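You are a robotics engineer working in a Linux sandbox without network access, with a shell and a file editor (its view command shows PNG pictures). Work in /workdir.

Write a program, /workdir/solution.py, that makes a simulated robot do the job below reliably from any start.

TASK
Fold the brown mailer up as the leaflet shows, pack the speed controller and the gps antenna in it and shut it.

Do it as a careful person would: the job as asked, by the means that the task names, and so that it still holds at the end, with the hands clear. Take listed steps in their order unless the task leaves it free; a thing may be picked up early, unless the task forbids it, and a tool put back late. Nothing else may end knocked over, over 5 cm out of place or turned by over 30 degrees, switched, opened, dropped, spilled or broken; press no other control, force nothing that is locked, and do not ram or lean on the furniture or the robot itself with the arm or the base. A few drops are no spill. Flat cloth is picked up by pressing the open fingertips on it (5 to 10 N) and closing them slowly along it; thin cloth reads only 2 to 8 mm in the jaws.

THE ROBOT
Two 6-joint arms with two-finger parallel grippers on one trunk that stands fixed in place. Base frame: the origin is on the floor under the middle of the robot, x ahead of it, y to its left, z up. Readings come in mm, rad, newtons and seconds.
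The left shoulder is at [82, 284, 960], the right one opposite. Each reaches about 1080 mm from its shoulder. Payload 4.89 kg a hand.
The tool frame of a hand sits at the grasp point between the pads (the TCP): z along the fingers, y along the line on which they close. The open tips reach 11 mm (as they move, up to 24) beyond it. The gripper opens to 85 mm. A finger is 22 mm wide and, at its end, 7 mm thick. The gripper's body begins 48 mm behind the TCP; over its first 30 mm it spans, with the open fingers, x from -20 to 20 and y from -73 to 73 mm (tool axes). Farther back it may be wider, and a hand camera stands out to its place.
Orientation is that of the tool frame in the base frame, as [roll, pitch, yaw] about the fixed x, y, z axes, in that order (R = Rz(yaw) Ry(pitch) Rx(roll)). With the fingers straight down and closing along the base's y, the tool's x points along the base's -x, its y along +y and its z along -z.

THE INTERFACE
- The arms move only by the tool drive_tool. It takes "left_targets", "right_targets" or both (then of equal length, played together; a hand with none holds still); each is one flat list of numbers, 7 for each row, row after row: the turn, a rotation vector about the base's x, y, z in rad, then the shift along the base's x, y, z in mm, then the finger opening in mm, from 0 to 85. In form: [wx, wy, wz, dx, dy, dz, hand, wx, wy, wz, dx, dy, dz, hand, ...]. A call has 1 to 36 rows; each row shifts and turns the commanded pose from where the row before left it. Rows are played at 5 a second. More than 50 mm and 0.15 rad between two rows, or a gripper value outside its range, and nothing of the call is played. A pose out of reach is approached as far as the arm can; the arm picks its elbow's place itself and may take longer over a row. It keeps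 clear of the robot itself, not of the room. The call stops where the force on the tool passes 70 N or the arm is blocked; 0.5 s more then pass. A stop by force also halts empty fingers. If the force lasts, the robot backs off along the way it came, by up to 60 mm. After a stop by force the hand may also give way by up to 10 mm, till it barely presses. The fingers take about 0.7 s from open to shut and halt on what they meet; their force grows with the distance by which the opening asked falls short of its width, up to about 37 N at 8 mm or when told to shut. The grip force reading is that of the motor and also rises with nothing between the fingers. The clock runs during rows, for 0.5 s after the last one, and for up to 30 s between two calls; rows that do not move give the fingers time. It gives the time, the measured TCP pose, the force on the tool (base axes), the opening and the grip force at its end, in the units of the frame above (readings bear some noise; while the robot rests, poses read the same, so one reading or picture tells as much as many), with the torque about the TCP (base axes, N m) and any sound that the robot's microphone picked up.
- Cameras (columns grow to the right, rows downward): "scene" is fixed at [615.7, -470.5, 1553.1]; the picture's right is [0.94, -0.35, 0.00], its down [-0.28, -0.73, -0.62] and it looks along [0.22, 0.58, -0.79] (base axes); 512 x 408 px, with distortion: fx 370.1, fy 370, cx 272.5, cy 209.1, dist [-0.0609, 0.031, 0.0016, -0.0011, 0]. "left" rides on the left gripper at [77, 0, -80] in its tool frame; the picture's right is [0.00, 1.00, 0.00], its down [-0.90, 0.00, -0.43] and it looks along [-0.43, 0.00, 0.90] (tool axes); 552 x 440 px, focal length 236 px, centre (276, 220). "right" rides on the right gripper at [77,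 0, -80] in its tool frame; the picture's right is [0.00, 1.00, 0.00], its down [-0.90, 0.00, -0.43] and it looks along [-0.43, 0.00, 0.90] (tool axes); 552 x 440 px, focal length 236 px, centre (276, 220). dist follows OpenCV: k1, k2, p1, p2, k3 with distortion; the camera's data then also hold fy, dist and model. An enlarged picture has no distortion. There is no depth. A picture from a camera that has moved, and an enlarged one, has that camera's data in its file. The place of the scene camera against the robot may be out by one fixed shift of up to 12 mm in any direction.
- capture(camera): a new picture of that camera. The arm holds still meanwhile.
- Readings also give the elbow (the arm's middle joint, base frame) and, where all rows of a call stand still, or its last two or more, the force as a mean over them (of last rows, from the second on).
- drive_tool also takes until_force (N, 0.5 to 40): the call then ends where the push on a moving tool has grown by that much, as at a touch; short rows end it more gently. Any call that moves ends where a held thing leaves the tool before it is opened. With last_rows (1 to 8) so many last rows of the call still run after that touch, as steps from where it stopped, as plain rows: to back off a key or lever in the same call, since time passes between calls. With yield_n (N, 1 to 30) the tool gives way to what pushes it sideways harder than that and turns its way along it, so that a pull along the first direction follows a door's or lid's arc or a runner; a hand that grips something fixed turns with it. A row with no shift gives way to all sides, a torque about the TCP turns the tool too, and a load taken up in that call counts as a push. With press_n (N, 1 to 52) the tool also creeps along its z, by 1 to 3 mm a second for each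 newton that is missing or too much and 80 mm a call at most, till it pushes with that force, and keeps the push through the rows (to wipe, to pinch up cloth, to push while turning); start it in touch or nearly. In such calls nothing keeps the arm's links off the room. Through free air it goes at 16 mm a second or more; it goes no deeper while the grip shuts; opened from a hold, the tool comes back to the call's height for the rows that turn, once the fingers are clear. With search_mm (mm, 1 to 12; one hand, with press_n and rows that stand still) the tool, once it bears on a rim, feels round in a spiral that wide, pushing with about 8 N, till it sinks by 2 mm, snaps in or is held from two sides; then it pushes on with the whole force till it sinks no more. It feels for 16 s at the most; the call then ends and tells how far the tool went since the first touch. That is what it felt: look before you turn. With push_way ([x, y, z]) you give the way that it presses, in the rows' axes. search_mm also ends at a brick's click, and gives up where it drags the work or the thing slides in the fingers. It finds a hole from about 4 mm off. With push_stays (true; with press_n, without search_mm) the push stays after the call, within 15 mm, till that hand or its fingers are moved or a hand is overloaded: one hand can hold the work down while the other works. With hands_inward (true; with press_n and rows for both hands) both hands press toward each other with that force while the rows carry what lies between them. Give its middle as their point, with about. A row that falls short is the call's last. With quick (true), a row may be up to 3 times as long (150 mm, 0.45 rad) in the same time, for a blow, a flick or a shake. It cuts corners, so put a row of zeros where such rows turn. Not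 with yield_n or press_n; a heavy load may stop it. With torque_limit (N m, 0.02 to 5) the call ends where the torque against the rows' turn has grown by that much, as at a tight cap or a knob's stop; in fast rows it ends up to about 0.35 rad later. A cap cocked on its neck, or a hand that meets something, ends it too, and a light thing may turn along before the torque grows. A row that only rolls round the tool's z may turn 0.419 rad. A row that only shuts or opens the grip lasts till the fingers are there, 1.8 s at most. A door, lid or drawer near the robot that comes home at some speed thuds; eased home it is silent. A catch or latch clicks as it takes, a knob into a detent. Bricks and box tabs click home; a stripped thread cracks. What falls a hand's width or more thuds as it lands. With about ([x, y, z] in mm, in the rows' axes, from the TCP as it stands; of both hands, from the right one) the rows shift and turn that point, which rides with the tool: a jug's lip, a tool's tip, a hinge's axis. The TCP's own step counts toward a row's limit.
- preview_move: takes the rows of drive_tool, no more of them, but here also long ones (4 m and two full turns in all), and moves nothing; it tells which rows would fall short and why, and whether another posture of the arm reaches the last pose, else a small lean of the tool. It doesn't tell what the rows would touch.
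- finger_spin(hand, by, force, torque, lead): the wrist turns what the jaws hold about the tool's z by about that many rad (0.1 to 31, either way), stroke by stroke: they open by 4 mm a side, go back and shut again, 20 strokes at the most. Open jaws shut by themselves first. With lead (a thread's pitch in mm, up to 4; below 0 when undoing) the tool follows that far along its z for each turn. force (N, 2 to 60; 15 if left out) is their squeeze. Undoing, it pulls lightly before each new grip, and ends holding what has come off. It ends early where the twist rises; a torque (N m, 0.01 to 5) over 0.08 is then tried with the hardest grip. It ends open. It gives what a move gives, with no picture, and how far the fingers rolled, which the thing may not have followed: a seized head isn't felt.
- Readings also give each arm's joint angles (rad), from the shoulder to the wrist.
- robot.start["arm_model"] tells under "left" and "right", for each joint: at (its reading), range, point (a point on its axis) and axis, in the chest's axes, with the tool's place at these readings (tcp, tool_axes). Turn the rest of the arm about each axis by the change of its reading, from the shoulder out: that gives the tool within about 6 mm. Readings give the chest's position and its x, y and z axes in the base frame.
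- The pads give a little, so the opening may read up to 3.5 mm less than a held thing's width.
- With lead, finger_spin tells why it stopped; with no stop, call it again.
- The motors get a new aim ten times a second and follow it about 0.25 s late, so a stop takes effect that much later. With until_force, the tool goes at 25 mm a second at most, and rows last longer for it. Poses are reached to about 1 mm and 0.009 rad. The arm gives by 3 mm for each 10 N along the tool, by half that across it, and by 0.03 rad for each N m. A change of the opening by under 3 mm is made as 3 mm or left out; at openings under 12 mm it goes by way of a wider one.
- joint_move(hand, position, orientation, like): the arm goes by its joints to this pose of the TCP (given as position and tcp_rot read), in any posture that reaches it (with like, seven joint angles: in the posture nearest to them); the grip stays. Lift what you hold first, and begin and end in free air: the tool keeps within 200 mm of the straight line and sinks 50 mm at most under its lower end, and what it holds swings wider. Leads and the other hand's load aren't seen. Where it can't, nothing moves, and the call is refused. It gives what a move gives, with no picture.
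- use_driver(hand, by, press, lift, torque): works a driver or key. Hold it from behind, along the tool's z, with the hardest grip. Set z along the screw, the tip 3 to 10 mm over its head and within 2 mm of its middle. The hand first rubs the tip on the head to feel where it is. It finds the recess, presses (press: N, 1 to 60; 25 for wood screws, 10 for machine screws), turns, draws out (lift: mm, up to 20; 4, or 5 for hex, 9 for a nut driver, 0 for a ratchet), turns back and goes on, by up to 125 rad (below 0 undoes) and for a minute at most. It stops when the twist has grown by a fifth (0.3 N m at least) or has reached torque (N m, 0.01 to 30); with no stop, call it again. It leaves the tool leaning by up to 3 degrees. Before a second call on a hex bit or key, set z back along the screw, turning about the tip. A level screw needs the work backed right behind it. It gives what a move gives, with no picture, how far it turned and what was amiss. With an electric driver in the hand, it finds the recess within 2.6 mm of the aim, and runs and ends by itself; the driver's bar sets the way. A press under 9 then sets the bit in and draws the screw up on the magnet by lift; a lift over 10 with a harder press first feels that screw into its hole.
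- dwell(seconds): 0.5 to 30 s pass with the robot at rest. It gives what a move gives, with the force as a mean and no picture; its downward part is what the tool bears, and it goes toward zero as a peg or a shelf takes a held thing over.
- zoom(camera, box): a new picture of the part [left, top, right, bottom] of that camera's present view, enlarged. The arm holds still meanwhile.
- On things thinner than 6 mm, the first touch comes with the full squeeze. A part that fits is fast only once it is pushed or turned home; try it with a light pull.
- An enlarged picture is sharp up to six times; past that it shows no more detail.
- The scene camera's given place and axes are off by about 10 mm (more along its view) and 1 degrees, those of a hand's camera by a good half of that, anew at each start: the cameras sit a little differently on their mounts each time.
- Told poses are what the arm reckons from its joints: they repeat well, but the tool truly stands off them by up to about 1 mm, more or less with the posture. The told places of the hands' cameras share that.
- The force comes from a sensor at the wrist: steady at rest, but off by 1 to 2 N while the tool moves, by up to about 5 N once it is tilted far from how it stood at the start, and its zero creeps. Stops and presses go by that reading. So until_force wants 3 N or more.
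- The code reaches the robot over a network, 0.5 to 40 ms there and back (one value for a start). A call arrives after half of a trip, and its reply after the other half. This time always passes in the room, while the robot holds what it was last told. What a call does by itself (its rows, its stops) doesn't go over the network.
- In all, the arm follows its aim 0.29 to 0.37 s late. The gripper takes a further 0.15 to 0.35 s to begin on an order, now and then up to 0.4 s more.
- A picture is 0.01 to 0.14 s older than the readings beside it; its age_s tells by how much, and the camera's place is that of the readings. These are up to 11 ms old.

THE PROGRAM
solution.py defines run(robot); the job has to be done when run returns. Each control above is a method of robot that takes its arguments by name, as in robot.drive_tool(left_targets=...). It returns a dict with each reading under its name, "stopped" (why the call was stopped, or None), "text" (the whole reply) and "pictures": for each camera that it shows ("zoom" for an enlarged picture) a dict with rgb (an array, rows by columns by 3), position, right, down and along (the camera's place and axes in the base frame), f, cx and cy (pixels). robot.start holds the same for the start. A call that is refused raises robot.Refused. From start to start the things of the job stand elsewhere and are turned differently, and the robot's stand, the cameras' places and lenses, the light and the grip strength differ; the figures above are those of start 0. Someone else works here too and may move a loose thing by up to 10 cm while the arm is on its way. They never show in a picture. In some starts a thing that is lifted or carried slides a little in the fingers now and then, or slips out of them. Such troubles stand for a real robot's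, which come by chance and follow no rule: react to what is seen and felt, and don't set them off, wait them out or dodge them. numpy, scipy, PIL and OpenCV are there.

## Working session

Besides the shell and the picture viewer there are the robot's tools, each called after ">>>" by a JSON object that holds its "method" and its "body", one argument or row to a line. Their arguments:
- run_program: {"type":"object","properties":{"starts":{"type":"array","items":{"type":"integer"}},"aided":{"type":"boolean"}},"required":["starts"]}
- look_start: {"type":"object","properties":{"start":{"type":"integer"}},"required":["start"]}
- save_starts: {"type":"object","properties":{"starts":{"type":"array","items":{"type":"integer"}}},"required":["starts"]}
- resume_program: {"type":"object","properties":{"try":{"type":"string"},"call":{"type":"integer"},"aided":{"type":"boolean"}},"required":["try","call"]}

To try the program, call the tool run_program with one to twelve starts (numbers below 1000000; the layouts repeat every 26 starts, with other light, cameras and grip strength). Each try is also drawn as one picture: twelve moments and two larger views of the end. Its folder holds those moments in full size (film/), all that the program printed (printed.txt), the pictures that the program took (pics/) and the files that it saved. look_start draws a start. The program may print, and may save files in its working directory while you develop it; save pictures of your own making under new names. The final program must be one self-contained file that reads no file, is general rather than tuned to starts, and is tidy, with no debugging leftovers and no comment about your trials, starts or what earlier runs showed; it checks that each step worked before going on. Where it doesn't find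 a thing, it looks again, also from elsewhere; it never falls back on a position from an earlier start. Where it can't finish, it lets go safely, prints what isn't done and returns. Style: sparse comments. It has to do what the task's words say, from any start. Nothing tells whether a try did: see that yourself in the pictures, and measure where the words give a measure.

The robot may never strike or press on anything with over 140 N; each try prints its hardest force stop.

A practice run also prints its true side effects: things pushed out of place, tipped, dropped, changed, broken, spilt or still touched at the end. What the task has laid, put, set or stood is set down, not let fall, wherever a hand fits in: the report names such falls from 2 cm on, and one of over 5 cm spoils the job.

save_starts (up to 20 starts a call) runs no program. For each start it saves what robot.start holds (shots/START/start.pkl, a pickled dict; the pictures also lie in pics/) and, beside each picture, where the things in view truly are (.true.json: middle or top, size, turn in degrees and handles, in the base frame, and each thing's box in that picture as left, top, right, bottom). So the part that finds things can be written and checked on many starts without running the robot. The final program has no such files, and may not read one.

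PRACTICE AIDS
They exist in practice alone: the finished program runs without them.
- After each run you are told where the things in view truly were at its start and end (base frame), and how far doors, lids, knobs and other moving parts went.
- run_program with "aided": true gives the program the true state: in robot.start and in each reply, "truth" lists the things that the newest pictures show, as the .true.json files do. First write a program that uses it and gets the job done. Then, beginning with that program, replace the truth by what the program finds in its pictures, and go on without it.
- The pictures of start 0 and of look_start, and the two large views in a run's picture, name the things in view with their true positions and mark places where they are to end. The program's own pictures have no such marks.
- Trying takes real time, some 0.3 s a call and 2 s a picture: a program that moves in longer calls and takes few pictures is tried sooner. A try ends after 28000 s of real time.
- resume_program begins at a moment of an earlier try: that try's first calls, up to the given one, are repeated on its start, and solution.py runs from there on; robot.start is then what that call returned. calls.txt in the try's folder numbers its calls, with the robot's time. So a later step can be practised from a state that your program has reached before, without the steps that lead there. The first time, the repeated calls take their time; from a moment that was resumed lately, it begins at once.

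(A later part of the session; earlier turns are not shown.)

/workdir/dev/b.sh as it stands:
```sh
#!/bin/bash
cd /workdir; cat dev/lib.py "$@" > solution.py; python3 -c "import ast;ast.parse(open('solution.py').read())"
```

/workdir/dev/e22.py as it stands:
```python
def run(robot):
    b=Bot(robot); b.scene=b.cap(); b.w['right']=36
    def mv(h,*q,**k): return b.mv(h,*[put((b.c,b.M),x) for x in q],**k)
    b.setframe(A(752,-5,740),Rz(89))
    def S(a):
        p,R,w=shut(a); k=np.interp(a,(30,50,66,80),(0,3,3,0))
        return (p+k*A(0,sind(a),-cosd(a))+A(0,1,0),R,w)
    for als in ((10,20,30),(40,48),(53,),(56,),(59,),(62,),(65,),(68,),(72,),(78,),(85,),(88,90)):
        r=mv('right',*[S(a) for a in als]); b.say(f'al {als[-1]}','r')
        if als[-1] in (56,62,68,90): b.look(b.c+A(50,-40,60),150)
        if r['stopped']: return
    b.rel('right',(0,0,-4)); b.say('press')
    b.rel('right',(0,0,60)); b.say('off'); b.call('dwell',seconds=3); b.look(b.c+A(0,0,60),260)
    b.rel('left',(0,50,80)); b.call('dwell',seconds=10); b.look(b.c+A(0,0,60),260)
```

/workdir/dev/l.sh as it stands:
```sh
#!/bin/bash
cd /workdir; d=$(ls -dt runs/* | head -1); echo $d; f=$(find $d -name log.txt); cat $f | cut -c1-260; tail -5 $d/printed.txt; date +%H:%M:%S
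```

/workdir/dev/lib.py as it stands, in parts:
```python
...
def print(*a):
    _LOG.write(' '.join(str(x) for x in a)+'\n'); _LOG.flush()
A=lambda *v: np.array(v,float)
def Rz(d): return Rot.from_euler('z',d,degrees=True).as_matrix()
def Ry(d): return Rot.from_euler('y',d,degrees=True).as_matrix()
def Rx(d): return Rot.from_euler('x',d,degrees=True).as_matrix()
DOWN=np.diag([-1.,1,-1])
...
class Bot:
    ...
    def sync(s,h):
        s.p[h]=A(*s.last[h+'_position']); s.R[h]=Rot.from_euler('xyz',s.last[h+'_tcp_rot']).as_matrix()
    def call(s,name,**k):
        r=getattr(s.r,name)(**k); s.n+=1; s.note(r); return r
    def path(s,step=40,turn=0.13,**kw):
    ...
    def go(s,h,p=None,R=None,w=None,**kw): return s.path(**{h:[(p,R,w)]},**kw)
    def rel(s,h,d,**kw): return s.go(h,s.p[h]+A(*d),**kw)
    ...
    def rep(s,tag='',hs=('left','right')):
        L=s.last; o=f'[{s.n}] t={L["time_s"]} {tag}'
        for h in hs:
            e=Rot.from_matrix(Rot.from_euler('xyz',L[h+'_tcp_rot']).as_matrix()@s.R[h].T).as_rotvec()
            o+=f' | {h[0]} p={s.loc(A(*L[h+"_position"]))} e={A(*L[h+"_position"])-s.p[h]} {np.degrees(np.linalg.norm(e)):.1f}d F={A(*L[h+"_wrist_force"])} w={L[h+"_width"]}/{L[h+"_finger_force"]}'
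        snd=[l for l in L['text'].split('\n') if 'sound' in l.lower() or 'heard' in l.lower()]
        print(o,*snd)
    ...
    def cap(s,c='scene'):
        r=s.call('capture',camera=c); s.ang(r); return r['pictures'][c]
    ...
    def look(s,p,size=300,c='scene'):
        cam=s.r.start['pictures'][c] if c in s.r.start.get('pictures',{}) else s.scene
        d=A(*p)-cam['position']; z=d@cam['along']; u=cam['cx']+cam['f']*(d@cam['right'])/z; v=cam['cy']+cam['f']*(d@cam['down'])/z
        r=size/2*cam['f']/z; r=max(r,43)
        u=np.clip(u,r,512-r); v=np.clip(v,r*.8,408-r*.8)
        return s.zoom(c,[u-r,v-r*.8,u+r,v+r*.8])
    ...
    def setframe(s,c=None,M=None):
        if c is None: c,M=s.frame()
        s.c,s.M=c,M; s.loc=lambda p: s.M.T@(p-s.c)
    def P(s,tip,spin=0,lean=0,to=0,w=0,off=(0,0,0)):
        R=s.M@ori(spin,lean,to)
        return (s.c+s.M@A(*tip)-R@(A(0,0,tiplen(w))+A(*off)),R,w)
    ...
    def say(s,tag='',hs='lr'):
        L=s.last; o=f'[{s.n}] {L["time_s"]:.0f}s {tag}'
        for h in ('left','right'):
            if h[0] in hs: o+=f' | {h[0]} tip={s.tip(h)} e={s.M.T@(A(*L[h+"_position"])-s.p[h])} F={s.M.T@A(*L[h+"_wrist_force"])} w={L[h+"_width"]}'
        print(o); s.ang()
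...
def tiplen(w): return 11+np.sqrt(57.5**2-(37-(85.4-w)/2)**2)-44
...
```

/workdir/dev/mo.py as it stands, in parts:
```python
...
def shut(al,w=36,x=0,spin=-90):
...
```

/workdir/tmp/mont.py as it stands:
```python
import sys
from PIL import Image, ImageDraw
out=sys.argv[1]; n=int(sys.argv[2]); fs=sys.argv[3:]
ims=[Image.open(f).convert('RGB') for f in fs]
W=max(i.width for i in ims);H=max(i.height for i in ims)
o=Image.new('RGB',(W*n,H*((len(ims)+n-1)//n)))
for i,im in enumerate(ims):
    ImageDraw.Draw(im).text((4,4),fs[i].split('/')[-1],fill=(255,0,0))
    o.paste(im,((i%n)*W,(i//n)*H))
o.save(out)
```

>>> {"method": "resume_program", "body": {
  "try": "029_start21",
  "call": 167,
  "aided": true
}}

```text
start 21: the program ran to its end; ended at 303 s after 17 calls; force stops 0; side effects: rp mailer lid is still touched; rp mailer right side is still touched; rp mailer right roll is still touched; picture: runs/030_start21/film.png
truly, at the start (base frame, mm): brown mailer middle [763.0, -111.0, 741.0], turned -99.0 degrees; speed controller middle [878.0, 175.0, 748.0], turned -142.0 degrees; brown mailer inside top [767.0, -112.0, 743.0], turned -99.0 degrees; gps antenna middle [714.0, -391.0, 748.0], turned 34.0 degrees
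truly, at the end (base frame, mm): brown mailer middle [751.0, -5.0, 741.0], turned 88.0 degrees; speed controller middle [886.0, 202.0, 748.0], turned -167.0 degrees; gps antenna middle [714.0, -391.0, 748.0], turned 34.0 degrees; brown mailer right wall top middle [753.0, 74.0, 801.0], turned to 81.0 degrees (shut 90.0, open 0.0); brown mailer lid middle [751.0, -5.0, 800.0], turned to 89.1 degrees (shut 90.0, open 0.0); brown mailer right outer wall middle [754.0, 78.0, 771.0], turned to 90.4 degrees (shut 90.0, open 0.0); brown mailer right lid wing middle [753.0, 62.0, 779.0], turned to 102.5 degrees (shut 90.0, open 0.0); brown mailer right inner wall middle [753.0, 71.0, 773.0], turned to 98.2 degrees (shut 90.0, open 0.0); brown mailer tuck flap middle [800.0, -6.0, 774.0], turned to 90.5 degrees (shut 90.0, open 0.0); brown mailer front wall middle [803.0, -6.0, 771.0], turned to 89.2 degrees (shut 90.0, open 0.0); brown mailer left wall top middle [749.0, -85.0, 801.0], turned to 81.2 degrees (shut 90.0, open 0.0); brown mailer left lid wing middle [749.0, -77.0, 779.0], turned to 88.9 degrees (shut 90.0, open 0.0); brown mailer left front ear middle [779.0, -86.0, 770.0], turned to 89.4 degrees (shut 90.0, open 0.0); brown mailer left inner wall middle [749.0, -81.0, 773.0], turned to 98.0 degrees (shut 90.0, open 0.0); brown mailer back wall middle [700.0, -3.0, 771.0], turned to 91.1 degrees (shut 90.0, open 0.0); brown mailer left outer wall middle [749.0, -88.0, 771.0], turned to 89.6 degrees (shut 90.0, open 0.0)
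truly, parts that move: brown mailer tuck flap turns from 90 (shut) to 0 (open) degrees: 53.4 at the start, 53.4 to 114 on the way, 90.5 at the end; brown mailer right lid wing turns from 90 (shut) to 0 (open) degrees: 102.8 at the start, 102.5 to 102.8 on the way, 102.5 at the end; brown mailer lid turns from 90 (shut) to 0 (open) degrees: 3.8 at the start, 3.8 to 89.1 on the way, 89.1 at the end; brown mailer right wall top turns from 90 (shut) to 0 (open) degrees: 81 at the start, 81 to 81 on the way, 81 at the end; brown mailer left lid wing turns from 90 (shut) to 0 (open) degrees: 88.3 at the start, 88.3 to 88.9 on the way, 88.9 at the end; brown mailer right outer wall turns from 90 (shut) to 0 (open) degrees: 89.6 at the start, 89.6 to 90.4 on the way, 90.4 at the end; brown mailer right inner wall turns from 90 (shut) to 0 (open) degrees: 98.2 at the start, 98.2 to 98.2 on the way, 98.2 at the end; brown mailer left wall top turns from 90 (shut) to 0 (open) degrees: 81 at the start, 81 to 81.2 on the way, 81.2 at the end
```

```bash
cd /workdir && dev/l.sh | cut -c1-200; python3 tmp/mont.py tmp/m.png 4 $(ls runs/030*/pics/*zoom.png | tail -4); python3 -c "
from PIL import Image
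i=Image.open('tmp/m.png'); i.resize((i.width*3//5,i.height*3//5)).save('tmp/m.png')"
```

```text
runs/030_start21
      ([752.0, -5.0, 741.0], 89.0, 0) FW=89 row=90 rwt=81 riw=98 lfe=89 low=90 BW=90 lwt=81 liw=98 lw=88 LID=8 rw=103 TF=100 ?
[2] 293s al 30 | r tip=[  0.1   0.6 124.6] e=[0.2 0.6 0.9] F=[-0.7 -0.6  5. ] w=37.7
      ([752.0, -5.0, 741.0], 89.0, 0) FW=89 row=90 rwt=81 riw=98 lfe=89 low=90 BW=91 lwt=81 liw=98 lw=88 LID=25 rw=103 TF=110 ?
[3] 294s al 48 | r tip=[ -0.4 -11.4 105.7] e=[-0.4 -0.1  1.7] F=[-1.1 -1.6  6.3] w=37.7
      ([752.0, -5.0, 741.0], 89.0, 0) FW=90 row=90 rwt=81 riw=98 lfe=89 low=90 BW=91 lwt=81 liw=98 lw=88 LID=42 rw=103 TF=114 ?
[4] 295s al 53 | r tip=[ -0.5 -14.1 100.8] e=[-0.6 -0.3  1.7] F=[-0.1 -3.   7.2] w=38.0
      ([752.0, -5.0, 741.0], 89.0, 0) FW=90 row=90 rwt=81 riw=98 lfe=89 low=90 BW=91 lwt=81 liw=98 lw=88 LID=48 rw=103 TF=114 ?
[5] 296s al 56 | r tip=[ -0.7 -16.   98. ] e=[-0.6 -0.6  1.8] F=[-1.2 -2.4  6.7] w=37.7
      ([751.0, -5.0, 741.0], 89.0, 0) FW=90 row=90 rwt=81 riw=98 lfe=89 low=90 BW=91 lwt=81 liw=98 lw=88 LID=51 rw=103 TF=114 ?
      ([751.0, -5.0, 741.0], 89.0, 0) FW=90 row=90 rwt=81 riw=98 lfe=89 low=90 BW=91 lwt=81 liw=98 lw=88 LID=51 rw=103 TF=114 ?
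[7] 297s al 59 | r tip=[ -0.7 -17.4  95.4] e=[-0.7 -0.6  2.1] F=[ 0.4 -2.9  7.1] w=37.7
      ([751.0, -5.0, 741.0], 88.0, 0) FW=90 row=90 rwt=81 riw=98 lfe=89 low=90 BW=91 lwt=81 liw=98 lw=88 LID=54 rw=103 TF=113 ?
[8] 298s al 62 | r tip=[ -0.6 -19.   93.2] e=[-0.6 -0.8  2.8] F=[-0.1 -3.   7. ] w=37.7
      ([751.0, -5.0, 741.0], 88.0, 0) FW=90 row=90 rwt=81 riw=98 lfe=89 low=90 BW=91 lwt=81 liw=98 lw=88 LID=57 rw=103 TF=112 ?
      ([751.0, -5.0, 741.0], 88.0, 0) FW=90 row=90 rwt=81 riw=98 lfe=89 low=90 BW=91 lwt=81 liw=98 lw=88 LID=57 rw=103 TF=112 ?
[10] 299s al 65 | r tip=[ -0.7 -20.   89.7] e=[-0.6 -0.5  2.2] F=[-1.4 -3.7  7.1] w=37.7
      ([751.0, -5.0, 741.0], 88.0, 0) FW=90 row=90 rwt=81 riw=98 lfe=89 low=90 BW=90 lwt=81 liw=98 lw=88 LID=61 rw=103 TF=111 ?
[11] 299s al 68 | r tip=[ -0.7 -22.   86.5] e=[-0.6 -0.9  1.6] F=[-1.7 -3.8  7. ] w=38.0
      ([751.0, -5.0, 741.0], 88.0, 0) FW=90 row=90 rwt=81 riw=98 lfe=89 low=90 BW=90 lwt=81 liw=98 lw=88 LID=65 rw=103 TF=109 ?
      ([751.0, -5.0, 741.0], 88.0, 0) FW=90 row=90 rwt=81 riw=98 lfe=89 low=90 BW=90 lwt=81 liw=98 lw=88 LID=65 rw=103 TF=109 ?
[13] 300s al 72 | r tip=[ -0.7 -24.1  82.7] e=[-0.7  0.6  1.2] F=[-1.6 -1.   5.4] w=38.5
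      ([751.0, -5.0, 741.0], 88.0, 0) FW=90 row=90 rwt=81 riw=98 lfe=89 low=90 BW=90 lwt=81 liw=98 lw=88 LID=68 rw=103 TF=106 ?
[14] 301s al 78 | r tip=[ -0.8 -28.   76. ] e=[-0.7  1.4  0.2] F=[-2.4  1.1  4.2] w=38.5
      ([751.0, -5.0, 741.0], 88.0, 0) FW=90 row=90 rwt=81 riw=98 lfe=89 low=90 BW=91 lwt=81 liw=98 lw=89 LID=74 rw=102 TF=102 ?
[15] 302s al 85 | r tip=[ -0.3 -30.7  68.2] e=[-0.3  0.9  0.3] F=[-0.9  0.6  4.4] w=37.7
      ([751.0, -5.0, 741.0], 88.0, 0) FW=90 row=90 rwt=81 riw=98 lfe=89 low=90 BW=91 lwt=81 liw=98 lw=89 LID=82 rw=102 TF=97 ?
  NOTE 16 stopped in row 2 (right hand): the held thing left the tool; the commanded pose is now the measured one
[16] 303s al 90 | r tip=[ -0.3 -31.   61.1] e=[0. 0. 0.] F=[-0.4  0.3  2.7] w=35.9
      ([751.0, -5.0, 741.0], 88.0, 0) FW=89 row=90 rwt=81 riw=98 lfe=89 low=90 BW=91 lwt=81 liw=98 lw=89 LID=89 rw=102 TF=90 ?
      ([751.0, -5.0, 741.0], 88.0, 0) FW=89 row=90 rwt=81 riw=98 lfe=89 low=90 BW=91 lwt=81 liw=98 lw=89 LID=89 rw=102 TF=90 ?
16:15:38
```

View /workdir/tmp/m.png

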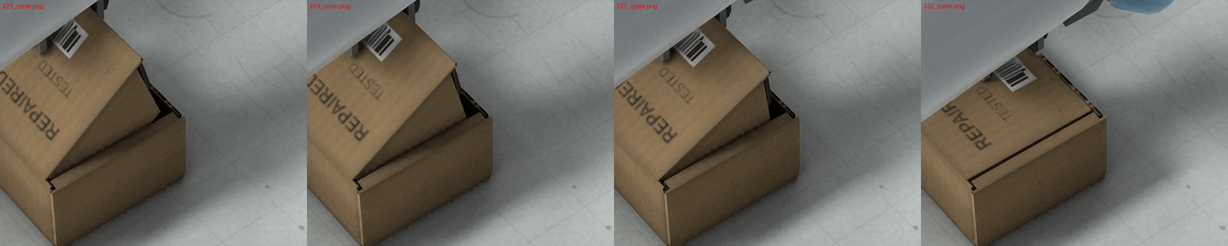

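```bash
cd /workdir
cat > dev/e23.py <<'E'
def run(robot):
    b=Bot(robot); b.scene=b.cap(); b.w['right']=36; b.w['left']=0
    b.setframe(A(752,-5,740),Rz(89))
    b.rel('right',(0,0,25)); b.say('off'); b.call('dwell',seconds=3); b.look(b.c+A(0,0,60),260)
    b.rel('left',(0,50,80)); b.call('dwell',seconds=20); b.look(b.c+A(0,0,60),260)
    b.mv('right',b.P((0,-30,90),-90)); b.mv('right',b.P((0,-30,70),-90)); b.mv('right',b.P((0,-30,50),-90),until_force=10); b.say('press')
    b.mv('right',b.P((0,-30,100),-90),b.P((-200,0,200),-90)); b.call('dwell',seconds=20); b.look(b.c+A(0,0,60),260)
E
dev/b.sh dev/mo.py dev/e23.py; tail -2 runs/030*/calls.txt
```

```text
183 302.9 s drive_tool
184 303.0 s zoom
```

>>> {"method": "resume_program", "body": {
  "try": "030_start21",
  "call": 184,
  "aided": true
}}

```text
start 21: the program ran to its end; ended at 357 s after 13 calls; force stops 0; side effects: none; picture: runs/031_start21/film.png
truly, at the start (base frame, mm): brown mailer middle [763.0, -111.0, 741.0], turned -99.0 degrees; speed controller middle [878.0, 175.0, 748.0], turned -142.0 degrees; brown mailer inside top [767.0, -112.0, 743.0], turned -99.0 degrees; gps antenna middle [714.0, -391.0, 748.0], turned 34.0 degrees
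truly, at the end (base frame, mm): brown mailer middle [751.0, -5.0, 741.0], turned 88.0 degrees; gps antenna middle [714.0, -391.0, 748.0], turned 34.0 degrees; brown mailer right wall top middle [754.0, 75.0, 801.0], turned to 81.1 degrees (shut 90.0, open 0.0); brown mailer right outer wall middle [754.0, 78.0, 771.0], turned to 89.6 degrees (shut 90.0, open 0.0); brown mailer right lid wing middle [752.0, 62.0, 777.0], turned to 102.5 degrees (shut 90.0, open 0.0); brown mailer lid middle [751.0, -5.0, 798.0], turned to 91.4 degrees (shut 90.0, open 0.0); brown mailer front wall middle [803.0, -7.0, 771.0], turned to 89.2 degrees (shut 90.0, open 0.0); brown mailer back wall middle [701.0, -4.0, 771.0], turned to 91.2 degrees (shut 90.0, open 0.0); brown mailer left wall top middle [749.0, -85.0, 801.0], turned to 81.2 degrees (shut 90.0, open 0.0); brown mailer left outer wall middle [749.0, -89.0, 771.0], turned to 89.6 degrees (shut 90.0, open 0.0); brown mailer left lid wing middle [748.0, -78.0, 777.0], turned to 89.0 degrees (shut 90.0, open 0.0); brown mailer left inner wall middle [749.0, -82.0, 773.0], turned to 98.0 degrees (shut 90.0, open 0.0); brown mailer left front ear middle [779.0, -86.0, 770.0], turned to 89.4 degrees (shut 90.0, open 0.0); brown mailer left back ear middle [721.0, -85.0, 769.0], turned to 89.5 degrees (shut 90.0, open 0.0); leaflet middle [1177.0, 5.0, 873.0], turned -84.0 degrees
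truly, parts that move: brown mailer right wall top turns from 90 (shut) to 0 (open) degrees: 81 at the start, 81 to 81.1 on the way, 81.1 at the end; brown mailer tuck flap turns from 90 (shut) to 0 (open) degrees: 100.4 at the start, 88.2 to 114 on the way, 88.2 at the end; brown mailer right outer wall turns from 90 (shut) to 0 (open) degrees: 90.4 at the start, 89.6 to 90.4 on the way, 89.6 at the end; brown mailer right inner wall turns from 90 (shut) to 0 (open) degrees: 98.2 at the start, 98.2 to 98.2 on the way, 98.2 at the end; brown mailer right lid wing turns from 90 (shut) to 0 (open) degrees: 102.7 at the start, 102.5 to 102.7 on the way, 102.5 at the end; brown mailer lid turns from 90 (shut) to 0 (open) degrees: 8.5 at the start, 8.5 to 91.4 on the way, 91.4 at the end; brown mailer left lid wing turns from 90 (shut) to 0 (open) degrees: 88.3 at the start, 88.3 to 89 on the way, 89 at the end; brown mailer front wall turns from 90 (shut) to 0 (open) degrees: 89.4 at the start, 89.2 to 89.5 on the way, 89.2 at the end
```

```bash
cd /workdir && dev/l.sh | cut -c1-200
```

```text
runs/031_start21
      ([751.0, -5.0, 741.0], 88.0, 0) FW=89 row=90 rwt=81 riw=98 lfe=89 low=90 BW=91 lwt=81 liw=98 lw=89 LID=89 rw=102 TF=90 ?
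[2] 304s off | l tip=[86.2 -6.1 58.4] e=[0. 0. 0.] F=[3.3 1.4 5. ] w=0.0 | r tip=[ -0.5 -30.3  85.7] e=[-0.2  0.7 -0.5] F=[-0.5 -0.  -1.2] w=35.9
      ([751.0, -5.0, 741.0], 88.0, 0) FW=89 row=90 rwt=81 riw=98 lfe=89 low=90 BW=91 lwt=81 liw=98 lw=89 LID=89 rw=102 TF=90 ?
      ([751.0, -5.0, 741.0], 88.0, 0) FW=89 row=90 rwt=81 riw=98 lfe=89 low=90 BW=91 lwt=81 liw=98 lw=89 LID=89 rw=102 TF=90 ?
      ([751.0, -5.0, 741.0], 88.0, 0) FW=89 row=90 rwt=81 riw=98 lfe=89 low=90 BW=91 lwt=81 liw=98 lw=89 LID=89 rw=102 TF=90 ?
[10] 333s press | l tip=[135.6  -3.9 134.7] e=[-0.7  1.2 -3.7] F=[ 1.3  1.  -2.6] w=0.0 | r tip=[  0. -30.  58.] e=[0. 0. 0.] F=[-0.1  0.9  1.4] w=0.0
      ([751.0, -5.0, 741.0], 88.0, 0) FW=89 row=90 rwt=81 riw=98 lfe=89 low=90 BW=91 lwt=81 liw=98 lw=89 LID=91 rw=102 TF=88 ?
      ([751.0, -5.0, 741.0], 88.0, 0) FW=89 row=90 rwt=81 riw=98 lfe=89 low=90 BW=91 lwt=81 liw=98 lw=89 LID=91 rw=102 TF=88 ?
16:17:59
```

```bash
cd /workdir
for f in 12 16 18 19; do echo "## e$f"; cat dev/e$f.py; done; for r in 020 024; do cat runs/$r*/log.txt | cut -c1-210; done
```

```text
## e12
def run(robot):
    b=Bot(robot); b.scene=b.cap(); b.setframe(); E=630; r=26
    def mv(h,*q,**k): return b.mv(h,*[put((b.c,b.M),x) for x in q],**k)
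    b.rel('left',(0,0,60))
    mv('left',L((-40,10,80),-90,20,180),L((-40,10,8),-90,20,180)); hold(b,'left',15); b.say('press')
    def low(y,z,w,a=35): return L((-42,y,z),-90,90-a,-90,w,off=(0,-w/2,0))
    mv('right',L((0,-200,150),0,20,-90,30),low(-150,40,30),low(-122,-12,30),low(-99,-12,30)); b.say('under')
    mv('right',low(-97,0,30),low(-92,12,30),low(-86,22,30)); b.say('lift')
    P=fw(-1,35,r,0); 
    mv('right',low(-51.5-r*cosd(35)-1.5*sind(35),1.5+r*sind(35)-1.5*cosd(35),16),fw(-1,35,r,3),P,P); b.say('pinch'); b.cap('right')
    mv('left',L((-40,10,90),-90,20,180)); b.go('left',A(650,420,950),DOWN)
    f=(b.c,b.M); g=fr(E+70,0,90)
    mv('right',*[fw(-1,a,r,up=.5) for a in range(40,91,5)]); b.say('90','r')
    dy=(90-np.degrees(np.arctan2(f[1][1,0],f[1][0,0])))%360
    b.mv('right',*[put(blend(f,g,t,dy),fw(-1,90,r,up=1)) for t in np.linspace(0,1,30)[1:]]); b.setframe(*g); b.say('spun','r')
    mv('left',L((100,100,120),90,30,15),L((45,92,40),90,30,15),L((45,92,10),90,30,15)); hold(b,'left',15); b.say('press')
    mv('right',*[arc(t,max(90-t,20),r) for t in range(5,46,5)]); b.say('45')
    mv('right',*[arc(t,max(90-t,20),r,-1) for t in range(50,91,5)]); b.say('90'); b.look(b.c,400)
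    mv('left',L((70,105,50),90,30,15),L((260,130,150),90,30,15)); b.say('left')
    for t in (110,130,138,143): mv('right',arc(t-5,20,r,-1),arc(t,20,r,-1)); b.say(t,'r')
    mv('right',*[arc(t,max(90-t,20),r) for t in range(140,-1,-5)]); b.say('back','r'); b.look(b.c,400)
## e16
def run(robot):
    b=Bot(robot); b.scene=b.cap(); E=630; r=26; b.w['right']=0; b.w['left']=0
    def mv(h,*q,**k): return b.mv(h,*[put((b.c,b.M),x) for x in q],**k)
    b.setframe(*fr(750,-20,90)); mv('right',fw(-1,90,r,up=.5)); b.say('slid','r')
    Q=lambda z,k=0:L((62+.4*k,102+.9*k,z),210,58,65)
    mv('left',Q(110,30),Q(40),Q(16)); hold(b,'left',15); b.say('press')
    r=15; A25=lambda t,a,up=0,w=0:arc(t,a,r,up,25,w)
    b.grip('right',14); mv('right',A25(0,90,0,14)); b.grip('right',0); b.say('repinch')
    for ts in (range(5,56,5),range(60,101,5),range(105,126,5)):
        mv('right',*[A25(t,max(90-t,-3)) for t in ts]); b.say(ts[-1])
    b.look(b.c,400)
    mv('right',*[A25(t,max(90-t,-3)) for t in (115,105,95,85,75)]); b.say('75')
    mv('left',Q(30,10),L((170,140,50),210,58,65),L((280,160,90),210,58,65)); settle(b,'left'); b.say('left')
    mv('right',*[A25(t,90-t) for t in range(70,-1,-5)],*[A25(0,a,.5) for a in (97,104,111,118)]); b.say('118','r')
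    mv('right',*[A25(0,a,.5) for a in (111,104,97,90,85)]); b.say('85','r'); b.cap('right')
    def ear2(*a):
        P=ear(*a); return [(p-A(0,0,3),R,w) for p,R,w in P]
    for f,lam in ((-1,5),(1,35)):
        P=ear2(1,f,lam,30); mv('left',*P[:3]); b.say('ear0','l'); mv('left',*P[3:-2]); b.say('ear','l'); mv('left',*P[-2:]); b.say('out','l')
    b.go('left',A(620,330,950),b.R['left'])
    mv('right',*[A25(t,85) for t in range(5,86,5)],A25(85,85,-3)); b.say('back','r')
    b.setframe(*fr(750,-20,90,85)); up,over=backwall(1)
    mv('left',*up[:2]); b.say('behind')
    for i in (2,4,6): mv('left',*up[i:i+2]); b.say('up')
    b.setframe(*fr(750,-20,90)); mv('right',A25(89,88,-3)); b.setframe(*fr(750,-20,90,89)); b.say('square')
    for P in over: mv('left',P); b.say('over','l')
    b.cap('left'); b.grip('left',30); b.say('open')
    b.go('left',b.p['left']-90*b.R['left'][:,2]); b.say('out'); b.cap('left')
## e18
def run(robot):
    b=Bot(robot); b.scene=b.cap()
    def mv(h,*q,**k): return b.mv(h,*[put((b.c,b.M),x) for x in q],**k)
    b.go('right',A(560,-330,950),DOWN,0)
    b.setframe(*fr(752,-28,85,90))
    def H(z,w,s=1): return F(s,80-w/2,z,0,w,5,2,22)
    p,R,w=H(25,30); mv('left',(p-90*R[:,2],R,w),H(25,30)); b.grip('left',0); b.say('grip')
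    hold_=H(25,0)
    b.mv('left',*[put(fr(752-32*t,-28+28*t,85+5*t,90-90*t,3*np.sin(np.pi*t)),hold_) for t in np.linspace(0,1,15)[1:]]); b.setframe(*fr(720,0,90)); b.say('upright')
    for f,lam in ((-1,0),(1,0)):
        P=ear(-1,f,lam,30); P=[(p-A(0,0,2),R,w) for p,R,w in P]; mv('right',*P[:3]); b.say('ear0','r'); mv('right',*P[3:-2]); b.say('ear','r'); mv('right',*P[-2:]); b.say('out','r')
    b.go('right',A(650,-330,950),b.R['right'])
    b.mv('left',*[put(fr(720+30*t,30*t,90,90*t,3*np.sin(np.pi*t)-2*t),hold_) for t in np.linspace(0,1,15)[1:]]); b.setframe(*fr(750,30,90,90)); b.say('back')
    up,over=backwall(-1)
    mv('right',*up[:2]); b.say('behind')
    for i in (2,4,6): mv('right',*up[i:i+2]); b.say('up')
    mv('right',*over[:4]); b.say('over','r')
    for P in over[4:]: mv('right',P); b.say('over','r')
    b.grip('right',30); b.say('open')
    b.go('right',b.p['right']-70*b.R['right'][:,2]); b.say('out'); b.grip('right',0)
    for z in (70,66,63): mv('right',F(-1,79,z,0,0,0,2,22)); b.say(z)
    b.go('right',b.p['right']-70*b.R['right'][:,2]); b.cap('right')
## e19
def run(robot):
    b=Bot(robot); b.scene=b.cap(); b.w['left']=0
    def mv(h,*q,**k): return b.mv(h,*[put((b.c,b.M),x) for x in q],**k)
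    b.setframe(*fr(750,30,90,90))
    up,over=backwall(-1)
    mv('right',*over[:7],step=15); b.say('over','r')
    mv('right',*[P for P in over[7:] for _ in (0,1)],over[-1],over[-1]); b.say('squeezed')
    b.grip('right',26); b.say('open','r')
    b.go('right',b.p['right']-60*b.R['right'][:,2]); b.say('out','r'); b.grip('right',0)
    for z in (70,66,63): mv('right',F(-1,79,z,0,0,0,2,22)); b.say(z,'r')
    b.go('right',b.p['right']-70*b.R['right'][:,2]); b.cap('right')
      ([711.0, -52.0, 741.0], -101.0, 0)  ?
[4] 56s press | l tip=[-39.6   7.2   6. ] e=[0. 0. 0.] F=[-1.1 -5.2 16.8] w=0.0 | r tip=[195.5  26.6 135. ] e=[ 0.1 -0.3  0.3] F=[0.6 0.5 0. ] w=0.0
      ([711.0, -52.0, 741.0], -101.0, 0)  ?
[5] 61s under | l tip=[-39.5   7.4   6. ] e=[0.1 0.2 0. ] F=[-1.  -4.7 14.7] w=0.0 | r tip=[-41.9 -90.6  -0.3] e=[ 0.1 -0.2 -0.5] F=[-1.6 -1.7 -1.3] w=29.6
      ([711.0, -52.0, 741.0], -101.0, 0)  ?
[6] 62s lift | l tip=[-39.5   8.6   6.1] e=[0.  1.3 0.1] F=[-1.6 -1.7 14.6] w=0.0 | r tip=[-41.8 -79.2  33.1] e=[ 0.1 -1.8 -1.1] F=[-2.4 -5.5 -4.2] w=30.4
      ([712.0, -52.0, 741.0], -101.0, 0) FW=30 ?
[7] 69s pinch | l tip=[-39.4   9.6   6. ] e=[0.2 2.3 0. ] F=[-1.1  0.9 14.8] w=0.0 | r tip=[-41.9 -73.8  17. ] e=[ 0.1 -1.2  0.6] F=[-1.5 -3.7  0. ] w=3.6
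      ([713.0, -53.0, 741.0], -101.0, 0) FW=33 ?
      ([713.0, -53.0, 741.0], -101.0, 0) FW=33 ?
[11] 77s 90 | r tip=[-42.1 -51.1  30.3] e=[-0.1  0.2  2.6] F=[ 0.8 -0.3  4.5] w=6.8
      ([718.0, -54.0, 741.0], -101.0, 0) FW=81 ?
[12] 83s spun | r tip=[-41.3 -51.   28.8] e=[0.7 0.4 0.5] F=[-0.4  0.7  0.8] w=3.6
      ([749.0, 1.0, 742.0], 90.0, 0) FW=87 ?
[14] 89s press | l tip=[45.  91.1  7.7] e=[0. 0. 0.] F=[ 3.2  4.1 15.1] w=0.0 | r tip=[-41.8 -50.9  28.9] e=[0.2 0.6 0.5] F=[-2.  -0.1  1. ] w=3.1
      ([750.0, 0.0, 742.0], 90.0, 0) FW=88 rbe=1 LID=1 ?
[15] 92s 45 | l tip=[45.  91.1  7.8] e=[0.  0.  0.1] F=[ 3.6  4.2 15.7] w=0.0 | r tip=[-41.6 -21.6  99.7] e=[ 0.4 -0.2 -0.5] F=[-1.1 -1.9 -2.9] w=2.9
      ([736.0, 0.0, 777.0], 90.0, 43) FW=48 rbe=1 BW=43 LID=1 ?
[16] 94s 90 | l tip=[44.4 91.9  7.7] e=[-0.7  1.   0. ] F=[ 1.6  6.4 15.1] w=0.0 | r tip=[-43.1  59.4 128. ] e=[-1.  -0.7  0.2] F=[-3.2 -5.6 -0.7] w=6.8
      ([702.0, -2.0, 793.0], 87.0, 83) FW=35 rbe=1 BW=82 LID=1 ?
      ([702.0, -2.0, 793.0], 87.0, 83) FW=35 rbe=1 BW=82 LID=1 ?
[18] 96s left | l tip=[261.3 131.  143.7] e=[ 1.3  1.1 -6.3] F=[ 1.4  0.8 -1.8] w=0.0 | r tip=[-41.4  60.6 128. ] e=[0.6 0.3 0.1] F=[ 0.1  0.3 -1. ] w=2.9
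      ([675.0, 1.0, 797.0], 90.0, 61) FW=48 row=-1 rbe=1 BW=36 ?
[19] 98s 110 | r tip=[-41.2 103.7 119.2] e=[0.8 0.5 2. ] F=[ 1.5 -0.4  2.6] w=3.1
      ([648.0, 1.0, 790.0], 90.0, 70) FW=61 rbe=1 BW=35 ?
[20] 100s 130 | r tip=[-41.6 140.3 102.7] e=[0.3 0.8 9.6] F=[ 3.5  0.  20. ] w=12.5
      ([635.0, 1.0, 793.0], 90.0, 84) FW=88 rbe=1 BW=35 ?
[21] 102s 138 | r tip=[-41.5 153.8  89.7] e=[0.4 2.2 9.6] F=[ 2.9  3.6 22.1] w=18.5
      ([628.0, 1.0, 793.0], 90.0, 91) FW=102 rbe=1 BW=35 ?
[22] 104s 143 | r tip=[-41.3 161.1  80.3] e=[0.6 2.8 9.1] F=[ 4.4  5.7 21.8] w=22.1
      ([623.0, 1.0, 792.0], 90.0, 97) FW=111 BW=35 ?
[23] 110s back | r tip=[-41.7 -51.   35.4] e=[0.3 0.5 8.1] F=[-1.2  3.3 15.6] w=3.1
      ([750.0, 1.0, 741.0], 90.0, 0) FW=89 rbe=1 BW=32 ?
      ([750.0, 1.0, 741.0], 90.0, 0) FW=89 rbe=1 BW=32 ?
      ([749.0, 1.0, 742.0], 90.0, 0) FW=87 ?
[2] 84s slid | r tip=[-42.8 -51.3  28.1] e=[-0.8  0.2  0.3] F=[-0.8  0.9  1.9] w=4.4
      ([799.0, -21.0, 741.0], 90.0, 0) FW=87 ?
[4] 89s press | l tip=[ 61.6 102.   10. ] e=[0. 0. 0.] F=[ 4.9  2.3 14.1] w=0.0 | r tip=[-42.4 -50.9  28.1] e=[-0.4  0.7  0.3] F=[-1.1  0.2  0.9] w=3.9
      ([799.0, -20.0, 742.0], 90.0, 0) FW=88 ?
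[7] 93s repinch | l tip=[ 61.  101.2  10.3] e=[-0.5 -0.7  0.1] F=[ 0.4 -0.4 14.9] w=0.0 | r tip=[-40.5 -48.3  15.6] e=[ 1.5  3.1 -1. ] F=[5.2 4.1 1.4] w=3.1
      ([799.0, -24.0, 743.0], 89.0, 1) FW=88 BW=1 ?
[8] 96s 55 | l tip=[ 60.9 101.8  10.3] e=[-0.6 -0.2  0.2] F=[ 0.4  1.7 15.7] w=0.0 | r tip=[-42.8  -9.9 101.9] e=[-0.9 -1.8  1.2] F=[ 1.5 -6.8  3.2] w=3.6
      ([779.0, -26.0, 792.0], 88.0, 48) FW=43 BW=35 LID=13 rw=1 ?
[9] 99s 100 | l tip=[ 60.8 101.7  10.4] e=[-0.7 -0.3  0.3] F=[ 1.   1.7 15.2] w=0.0 | r tip=[-39.4  70.9 119. ] e=[2.6 0.1 1.3] F=[10.7 -2.9  3.1] w=3.6
      ([740.0, -24.0, 797.0], 87.0, 96) FW=1 BW=92 LID=4 rw=1 ?
[10] 100s 125 | l tip=[ 60.4 101.9  10.2] e=[-1.1 -0.1  0.1] F=[-0.9  2.7 15.8] w=0.0 | r tip=[-38.3 119.1  99.5] e=[3.6 1.  0.8] F=[13.9 -1.5  3.9] w=3.1
      ([718.0, -24.0, 786.0], 88.0, 122) BW=121 LID=3 ?
      ([718.0, -24.0, 786.0], 88.0, 122) BW=121 LID=3 ?
[12] 103s 75 | l tip=[ 60.5 101.7  10.2] e=[-1.  -0.3  0.1] F=[-0.5  2.6 15.8] w=0.0 | r tip=[-40.9  25.5 115.2] e=[ 0.8  0.9 -0.7] F=[4.4 0.1 1. ] w=3.1
      ([762.0, -24.0, 794.0], 88.0, 73) FW=18 BW=69 LID=4 ?
[13] 105s left | l tip=[279.7 160.5  83.5] e=[0. 0. 0.] F=[3.2 0.  0.5] w=0.0 | r tip=[-42.5  25.2 115.4] e=[-0.6  0.6 -0.4] F=[-0.9 -0.6  0.8] w=2.9
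      ([759.0, -27.0, 795.0], 90.0, 70) FW=20 BW=67 LID=4 ?
[14] 109s 118 | r tip=[-42.4 -44.1  14.6] e=[-0.5  0.6 -0.6] F=[1.5 0.  2. ] w=3.1
      ([800.0, -26.0, 743.0], 89.0, 1) FW=117 row=1 BW=52 LID=4 ?
[15] 111s 85 | r tip=[-42.2 -52.2  16.5] e=[-0.4  0.8 -0.3] F=[-0.6  0.8  1.5] w=2.9
      ([801.0, -26.0, 743.0], 90.0, 1) FW=84 row=1 BW=52 LID=4 ?
      ([801.0, -26.0, 743.0], 90.0, 1) FW=84 row=1 BW=52 LID=4 ?
[17] 117s ear0 | l tip=[113.2 -53.4  17.3] e=[ 1.2 -0.1 -1.1] F=[ 1.3 -0.5 -2.6] w=0.0
      ([800.0, -27.0, 743.0], 90.0, 1) rfe=15 FW=84 row=1 BW=52 ?LID
[18] 118s ear | l tip=[ 51.5 -39.   12.7] e=[ 1.7  0.3 -0.9] F=[ 3.6  2.  -1.4] w=0.0
      ([803.0, -26.0, 743.0], 89.0, 1) rfe=172 FW=85 row=1 BW=52 ?LID
[19] 120s out | l tip=[122.3   1.3  90.4] e=[ 2.  -0.3 -1. ] F=[ 2.3  0.7 -2.4] w=0.0
      ([802.0, -26.0, 743.0], 90.0, 1) rfe=88 FW=84 row=1 BW=52 ?LID
[20] 122s ear0 | l tip=[113.5  63.1  13.2] e=[ 1.5  0.1 -1.7] F=[ 1.6  2.  -2.9] w=0.0
      ([802.0, -26.0, 743.0], 89.0, 1) rfe=88 FW=84 row=1 rbe=18 BW=59 ?LID
[21] 124s ear | l tip=[51.3 48.4 16.4] e=[ 1.5 -0.2 -1.3] F=[ 2.1  0.1 -2.7] w=0.0
      ([801.0, -27.0, 743.0], 90.0, 1) rfe=88 FW=84 row=1 rbe=159 BW=45 LID=3 ?
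[22] 126s out | l tip=[122.2   7.5  94.3] e=[ 1.9 -0.1 -1.2] F=[ 0.6  0.5 -3.1] w=0.0
      ([801.0, -27.0, 743.0], 90.0, 1) rfe=88 FW=84 row=1 rbe=81 BW=44 ?LID
  NOTE 23 left hand out of reach, approached as far as the arm can: row 8 (row 8: joint 6 at its end (1 is at the shoulder); short by 24.0 mm and 0.017 rad)
[24] 132s back | r tip=[-43.   58.6 106.3] e=[-1.   1.5  2.3] F=[2.4 1.  5.6] w=2.9
      ([753.0, -27.0, 793.0], 90.0, 87) rfe=88 FW=84 row=1 rbe=81 BW=87 LID=3 ?
[25] 135s behind | l tip=[178.6   5.4 -39.7] e=[-1.3  0.4  0.3] F=[0.3 0.  0.3] w=0.0 | r tip=[-43.  -52.2  18. ] e=[-1.1 -2.   2. ] F=[ 4.2 -6.2  1.3] w=3.1
      ([753.0, -27.0, 793.0], 90.0, 87) rfe=88 FW=84 row=1 rbe=81 BW=87 LID=3 ?
[26] 136s up | l tip=[181.6   4.9  25. ] e=[-0.9 -0.1 -0.6] F=[ 0.3  0.2 -0.9] w=0.0 | r tip=[-42.9 -52.2  17.9] e=[-1.1 -2.   1.8] F=[ 2.8 -5.8  1.7] w=3.1
      ([752.0, -27.0, 793.0], 90.0, 87) rfe=88 FW=84 row=17 rwt=6 riw=5 rbe=81 BW=87 LID=3 ?
[27] 137s up | l tip=[146.    4.2  80.2] e=[-1.1 -0.8  0.1] F=[ 3.  -0.9  0.3] w=0.0 | r tip=[-42.8 -52.2  18. ] e=[-1.1 -2.   1.9] F=[ 3.  -6.1  2.6] w=3.1
      ([752.0, -27.0, 793.0], 90.0, 87) rfe=88 FW=84 row=57 rwt=6 riw=5 rbe=85 BW=87 ?LID
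[28] 139s up | l tip=[ 93.9   4.7 101.4] e=[-0.5 -0.3 -0.2] F=[ 3.6 -0.4 -0.2] w=0.0 | r tip=[-42.9 -52.2  17.6] e=[-1.1 -2.1  1.5] F=[ 4.4 -5.9  1.2] w=3.1
      ([753.0, -27.0, 793.0], 90.0, 87) rfe=88 FW=84 row=82 rwt=6 riw=5 rbe=88 BW=87 ?LID
[29] 140s square | l tip=[93.8 -2.  98.2] e=[-0.5 -0.1  0.1] F=[3.5 0.2 0.5] w=0.0 | r tip=[-43.1 -51.6  17.2] e=[-1.2 -2.2  0.9] F=[ 3.1 -3.9  0.2] w=3.1
      ([749.0, -27.0, 793.0], 90.0, 90) rfe=89 FW=88 row=83 rwt=5 riw=4 rbe=89 BW=90 ?LID
[30] 141s over | l tip=[78.8  6.5 99.7] e=[-0.9 -0.2 -0. ] F=[ 4.6 -0.4  1.1] w=9.6
      ([749.0, -27.0, 793.0], 90.0, 90) rfe=90 FW=88 row=90 rwt=10 riw=8 rbe=90 BW=90 LID=3 ?
[31] 143s over | l tip=[74.5  7.9 91.4] e=[-0.6 -0.5  0.3] F=[ 4.1 -1.7  1.8] w=34.8
      ([749.0, -27.0, 793.0], 90.0, 90) rfe=90 FW=88 row=90 rwt=29 riw=12 rbe=90 BW=90 LID=3 ?
[32] 144s over | l tip=[75.8  5.9 79.2] e=[-1.2 -0.6  0.5] F=[ 4.6 -3.1  2.2] w=60.1
      ([750.0, -27.0, 793.0], 90.0, 90) rfe=90 FW=88 row=90 rwt=61 riw=11 rbe=90 BW=90 LID=3 ?
[33] 145s over | l tip=[73.   6.3 64.9] e=[-1.   0.3  0.5] F=[ 3.9 -2.5  1.8] w=60.1
      ([750.0, -27.0, 793.0], 89.0, 90) rfe=90 FW=88 row=90 rwt=84 riw=10 rbe=90 BW=90 LID=3 ?
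[34] 146s over | l tip=[71.8  5.7 46.3] e=[-1.1 -0.2  0.8] F=[ 2.8 -2.3  2.3] w=60.3
      ([750.0, -27.0, 793.0], 89.0, 90) rfe=90 FW=88 row=90 rwt=100 riw=23 rbe=90 BW=90 LID=3 ?
[35] 147s over | l tip=[71.8  5.6 31.1] e=[-1.1 -0.2  0.6] F=[ 2.4 -2.4  1.9] w=52.5
      ([750.0, -27.0, 793.0], 89.0, 90) rfe=90 FW=88 row=90 rwt=99 riw=45 rbe=90 BW=90 LID=3 ?
[36] 149s over | l tip=[73.6  5.2 22.9] e=[-1.3 -0.4  0.5] F=[ 0.5 -1.3  3. ] w=41.1
      ([750.0, -27.0, 793.0], 89.0, 90) rfe=90 FW=88 row=90 rwt=99 riw=59 rbe=90 BW=90 LID=3 ?
[37] 150s over | l tip=[73.1  4.9 21.9] e=[-4.5 -0.6  1.5] F=[-7.  -2.   3.9] w=29.9
      ([751.0, -24.0, 793.0], 89.0, 91) rfe=89 FW=87 row=89 rwt=98 riw=63 rbe=89 BW=91 LID=3 ?
[38] 151s over | l tip=[74.   4.2 22. ] e=[-5.  -1.   1.9] F=[-8.3 -3.2  3.5] w=21.3
      ([751.0, -22.0, 794.0], 89.0, 91) rfe=89 FW=87 row=89 rwt=87 riw=79 rbe=89 BW=91 LID=3 ?
[39] 153s over | l tip=[75.9  3.9 21.3] e=[-3.7 -1.3  1.2] F=[-4.6 -3.8  3.8] w=14.3
      ([752.0, -23.0, 794.0], 88.0, 91) rfe=89 FW=87 row=90 rwt=71 riw=103 rbe=90 BW=91 LID=3 ?
[40] 154s over | l tip=[76.9  4.  21.2] e=[-2.8 -1.   1.3] F=[-2.5 -3.7  2.9] w=10.4
      ([752.0, -24.0, 794.0], 88.0, 92) rfe=90 FW=87 row=90 rwt=70 riw=111 rbe=90 BW=91 LID=3 ?
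      ([752.0, -24.0, 794.0], 88.0, 92) rfe=90 FW=87 row=90 rwt=70 riw=111 rbe=90 BW=91 LID=3 ?
[42] 156s open | l tip=[75.7  3.7 22.9] e=[-3.9 -1.   2.3] F=[ 3.4 -2.5 -0.5] w=29.6 | r tip=[-42.  -52.1  17.5] e=[-0.1 -2.6  1.1] F=[ 5.1 -5.   1.5] w=2.9
      ([751.0, -26.0, 794.0], 88.0, 91) rfe=89 FW=87 row=90 rwt=77 riw=102 rbe=90 BW=91 LID=3 ?
[43] 158s out | l tip=[ 78.9 -28.8 104.5] e=[-1.1  0.   0.4] F=[ 2.9 -1.9 -0.7] w=29.6 | r tip=[-42.2 -52.   17.4] e=[-0.3 -2.5  1. ] F=[ 4.5 -4.6  1.1] w=2.9
      ([751.0, -26.0, 794.0], 88.0, 91) rfe=89 FW=87 row=90 rwt=78 riw=101 rbe=90 low=-1 BW=91 ?LID
      ([751.0, -26.0, 794.0], 88.0, 91) rfe=89 FW=87 row=90 rwt=78 riw=101 rbe=90 low=-1 BW=91 ?LID
```

```bash
cd /workdir && python3 - <<'E'
import json,glob
for n in range(26):
    T=json.load(open(glob.glob(f'shots/{n}/pics/*scene.true.json')[0]))
    T=T if isinstance(T,list) else T.get('things',T)
    d={t['name']:t for t in T}
    g=lambda k:(d[k].get('centre') or d[k].get('middle'))[:2]+[d[k].get('yaw',d[k].get('turn'))] if k in d else None
    print(n,g('brown mailer'),g('speed controller'),g('gps antenna'),g('leaflet'))
E
cat > dev/e24.py <<'E'
def run(robot):
    b=Bot(robot); b.scene=b.cap()
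    def pose(t): 
        m=t.truth['brown mailer']; return A(*m['centre'][:2],m['yaw'])
    def P(x,y,z,h,sp=0):
        R=Rz(sp)@Rx(-25 if h=='left' else 25)@Ry(-15)@Rz(90 if h=='left' else -90)@DOWN
        return (A(x,y,z)-R[:,2]*tiplen(0),R,0)
    b.go('left',A(620,400,1000),DOWN,0); b.go('right',A(540,-400,1000),DOWN,0)
    for N,step,d,rot in ((3,5,-30,0),(10,5,30,0),(3,30,-30,0),(25,10,30,0),(3,5,0,25),(10,5,0,-25),(3,20,0,25)):
        b.cap(); b.setframe(); p0=pose(b)
        cands=[(A(100,0,0),A(-100,0,0)),(A(0,170,0),A(0,-30,0)),(A(45,160,0),A(-60,-20,0)),(A(-45,160,0),A(60,-20,0))]
        u,v=max(cands,key=lambda c:abs((b.M@(c[0]-c[1]))[1])/np.linalg.norm(c[0]-c[1])); u,v=b.c+b.M@u,b.c+b.M@v
        if u[1]<v[1]: u,v=v,u
        m=(u+v)/2
        b.path(left=[P(*u[:2],800,'left'),P(*u[:2],750,'left')],right=[P(*v[:2],800,'right'),P(*v[:2],750,'right')])
        r=b.call('drive_tool',left_targets=[0]*7*8,right_targets=[0]*7*8,press_n=N,push_way=[0,0,-1]); b.sync('left'); b.sync('right'); b.rep('press')
        zl,zr=[(b.p[h]+b.R[h][:,2]*tiplen(0))[2] for h in ('left','right')]
        ts=np.linspace(0,1,6)[1:] if rot else [1]
        W=lambda q,t:(m+Rz(rot*t)@(q-m)+A(d*t,0,0))[:2]
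        b.path(left=[P(*W(u,t),zl,'left',rot*t) for t in ts],right=[P(*W(v,t),zr,'right',rot*t) for t in ts],step=step,press_n=N,push_way=[0,0,-1]); b.rep('drag')
        b.sync('left'); b.sync('right')
        b.path(left=[(b.p['left']+A(0,30,80),None,None)],right=[(b.p['right']+A(0,-30,80),None,None)]); b.sync('left'); b.sync('right')
        b.cap('left'); print('RES',N,step,d,rot,pose(b)-p0)
E
dev/b.sh dev/mo.py dev/e24.py
```

```text
0 [807.0, 227.0, -158.0] [946.0, 401.0, 38.0] [826.0, -288.0, -12.0] None
1 [773.0, -46.0, -58.0] [778.0, 363.0, -129.0] [669.0, -384.0, -72.0] None
2 [714.0, 17.0, -112.0] [809.0, 299.0, -167.0] [800.0, -263.0, -74.0] None
3 [855.0, -100.0, 129.0] [726.0, 316.0, 126.0] [861.0, -317.0, -125.0] None
4 [823.0, -182.0, 52.0] [902.0, 217.0, 162.0] [968.0, -287.0, 82.0] None
5 [751.0, -48.0, -124.0] [793.0, 317.0, -54.0] [784.0, -269.0, 128.0] None
6 [798.0, -4.0, -120.0] [688.0, 303.0, 98.0] [781.0, -263.0, 76.0] None
7 [794.0, -198.0, -47.0] [818.0, 272.0, -128.0] [700.0, -369.0, -157.0] None
8 [757.0, -19.0, -62.0] [716.0, 254.0, 28.0] [719.0, -289.0, -75.0] None
9 [777.0, -2.0, -108.0] [757.0, 303.0, 16.0] [809.0, -270.0, 59.0] None
10 [771.0, -42.0, -28.0] [726.0, 342.0, -112.0] [692.0, -204.0, 158.0] None
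11 [809.0, -148.0, -130.0] [810.0, 209.0, 61.0] [753.0, -371.0, -84.0] None
12 [800.0, -31.0, 4.0] [934.0, 227.0, 133.0] [888.0, -234.0, -145.0] None
13 [801.0, 82.0, -167.0] [741.0, 268.0, -101.0] [831.0, -288.0, -159.0] None
14 [786.0, -77.0, 21.0] [822.0, 272.0, -46.0] [844.0, -242.0, -162.0] None
15 [767.0, -89.0, -30.0] [698.0, 334.0, -149.0] [656.0, -362.0, 111.0] None
16 [845.0, -169.0, 62.0] [838.0, 230.0, -137.0] [1033.0, -217.0, -121.0] None
17 [720.0, 5.0, -112.0] [732.0, 328.0, 131.0] [804.0, -259.0, -72.0] None
18 [760.0, -36.0, -111.0] [659.0, 339.0, 134.0] [655.0, -370.0, 37.0] None
19 [796.0, 93.0, -137.0] [833.0, 398.0, 149.0] [774.0, -212.0, -74.0] None
20 [786.0, -25.0, -119.0] [903.0, 371.0, -110.0] [701.0, -323.0, 174.0] None
21 [763.0, -111.0, -99.0] [878.0, 175.0, -142.0] [714.0, -391.0, 34.0] None
22 [777.0, -52.0, -56.0] [801.0, 381.0, -39.0] [764.0, -341.0, 39.0] None
23 [732.0, -55.0, -127.0] [842.0, 370.0, 103.0] [670.0, -286.0, -105.0] None
24 [768.0, 89.0, -33.0] [659.0, 389.0, 140.0] [869.0, -314.0, -164.0] None
25 [732.0, 51.0, -123.0] [942.0, 331.0, -79.0] [732.0, -201.0, -53.0] None
```

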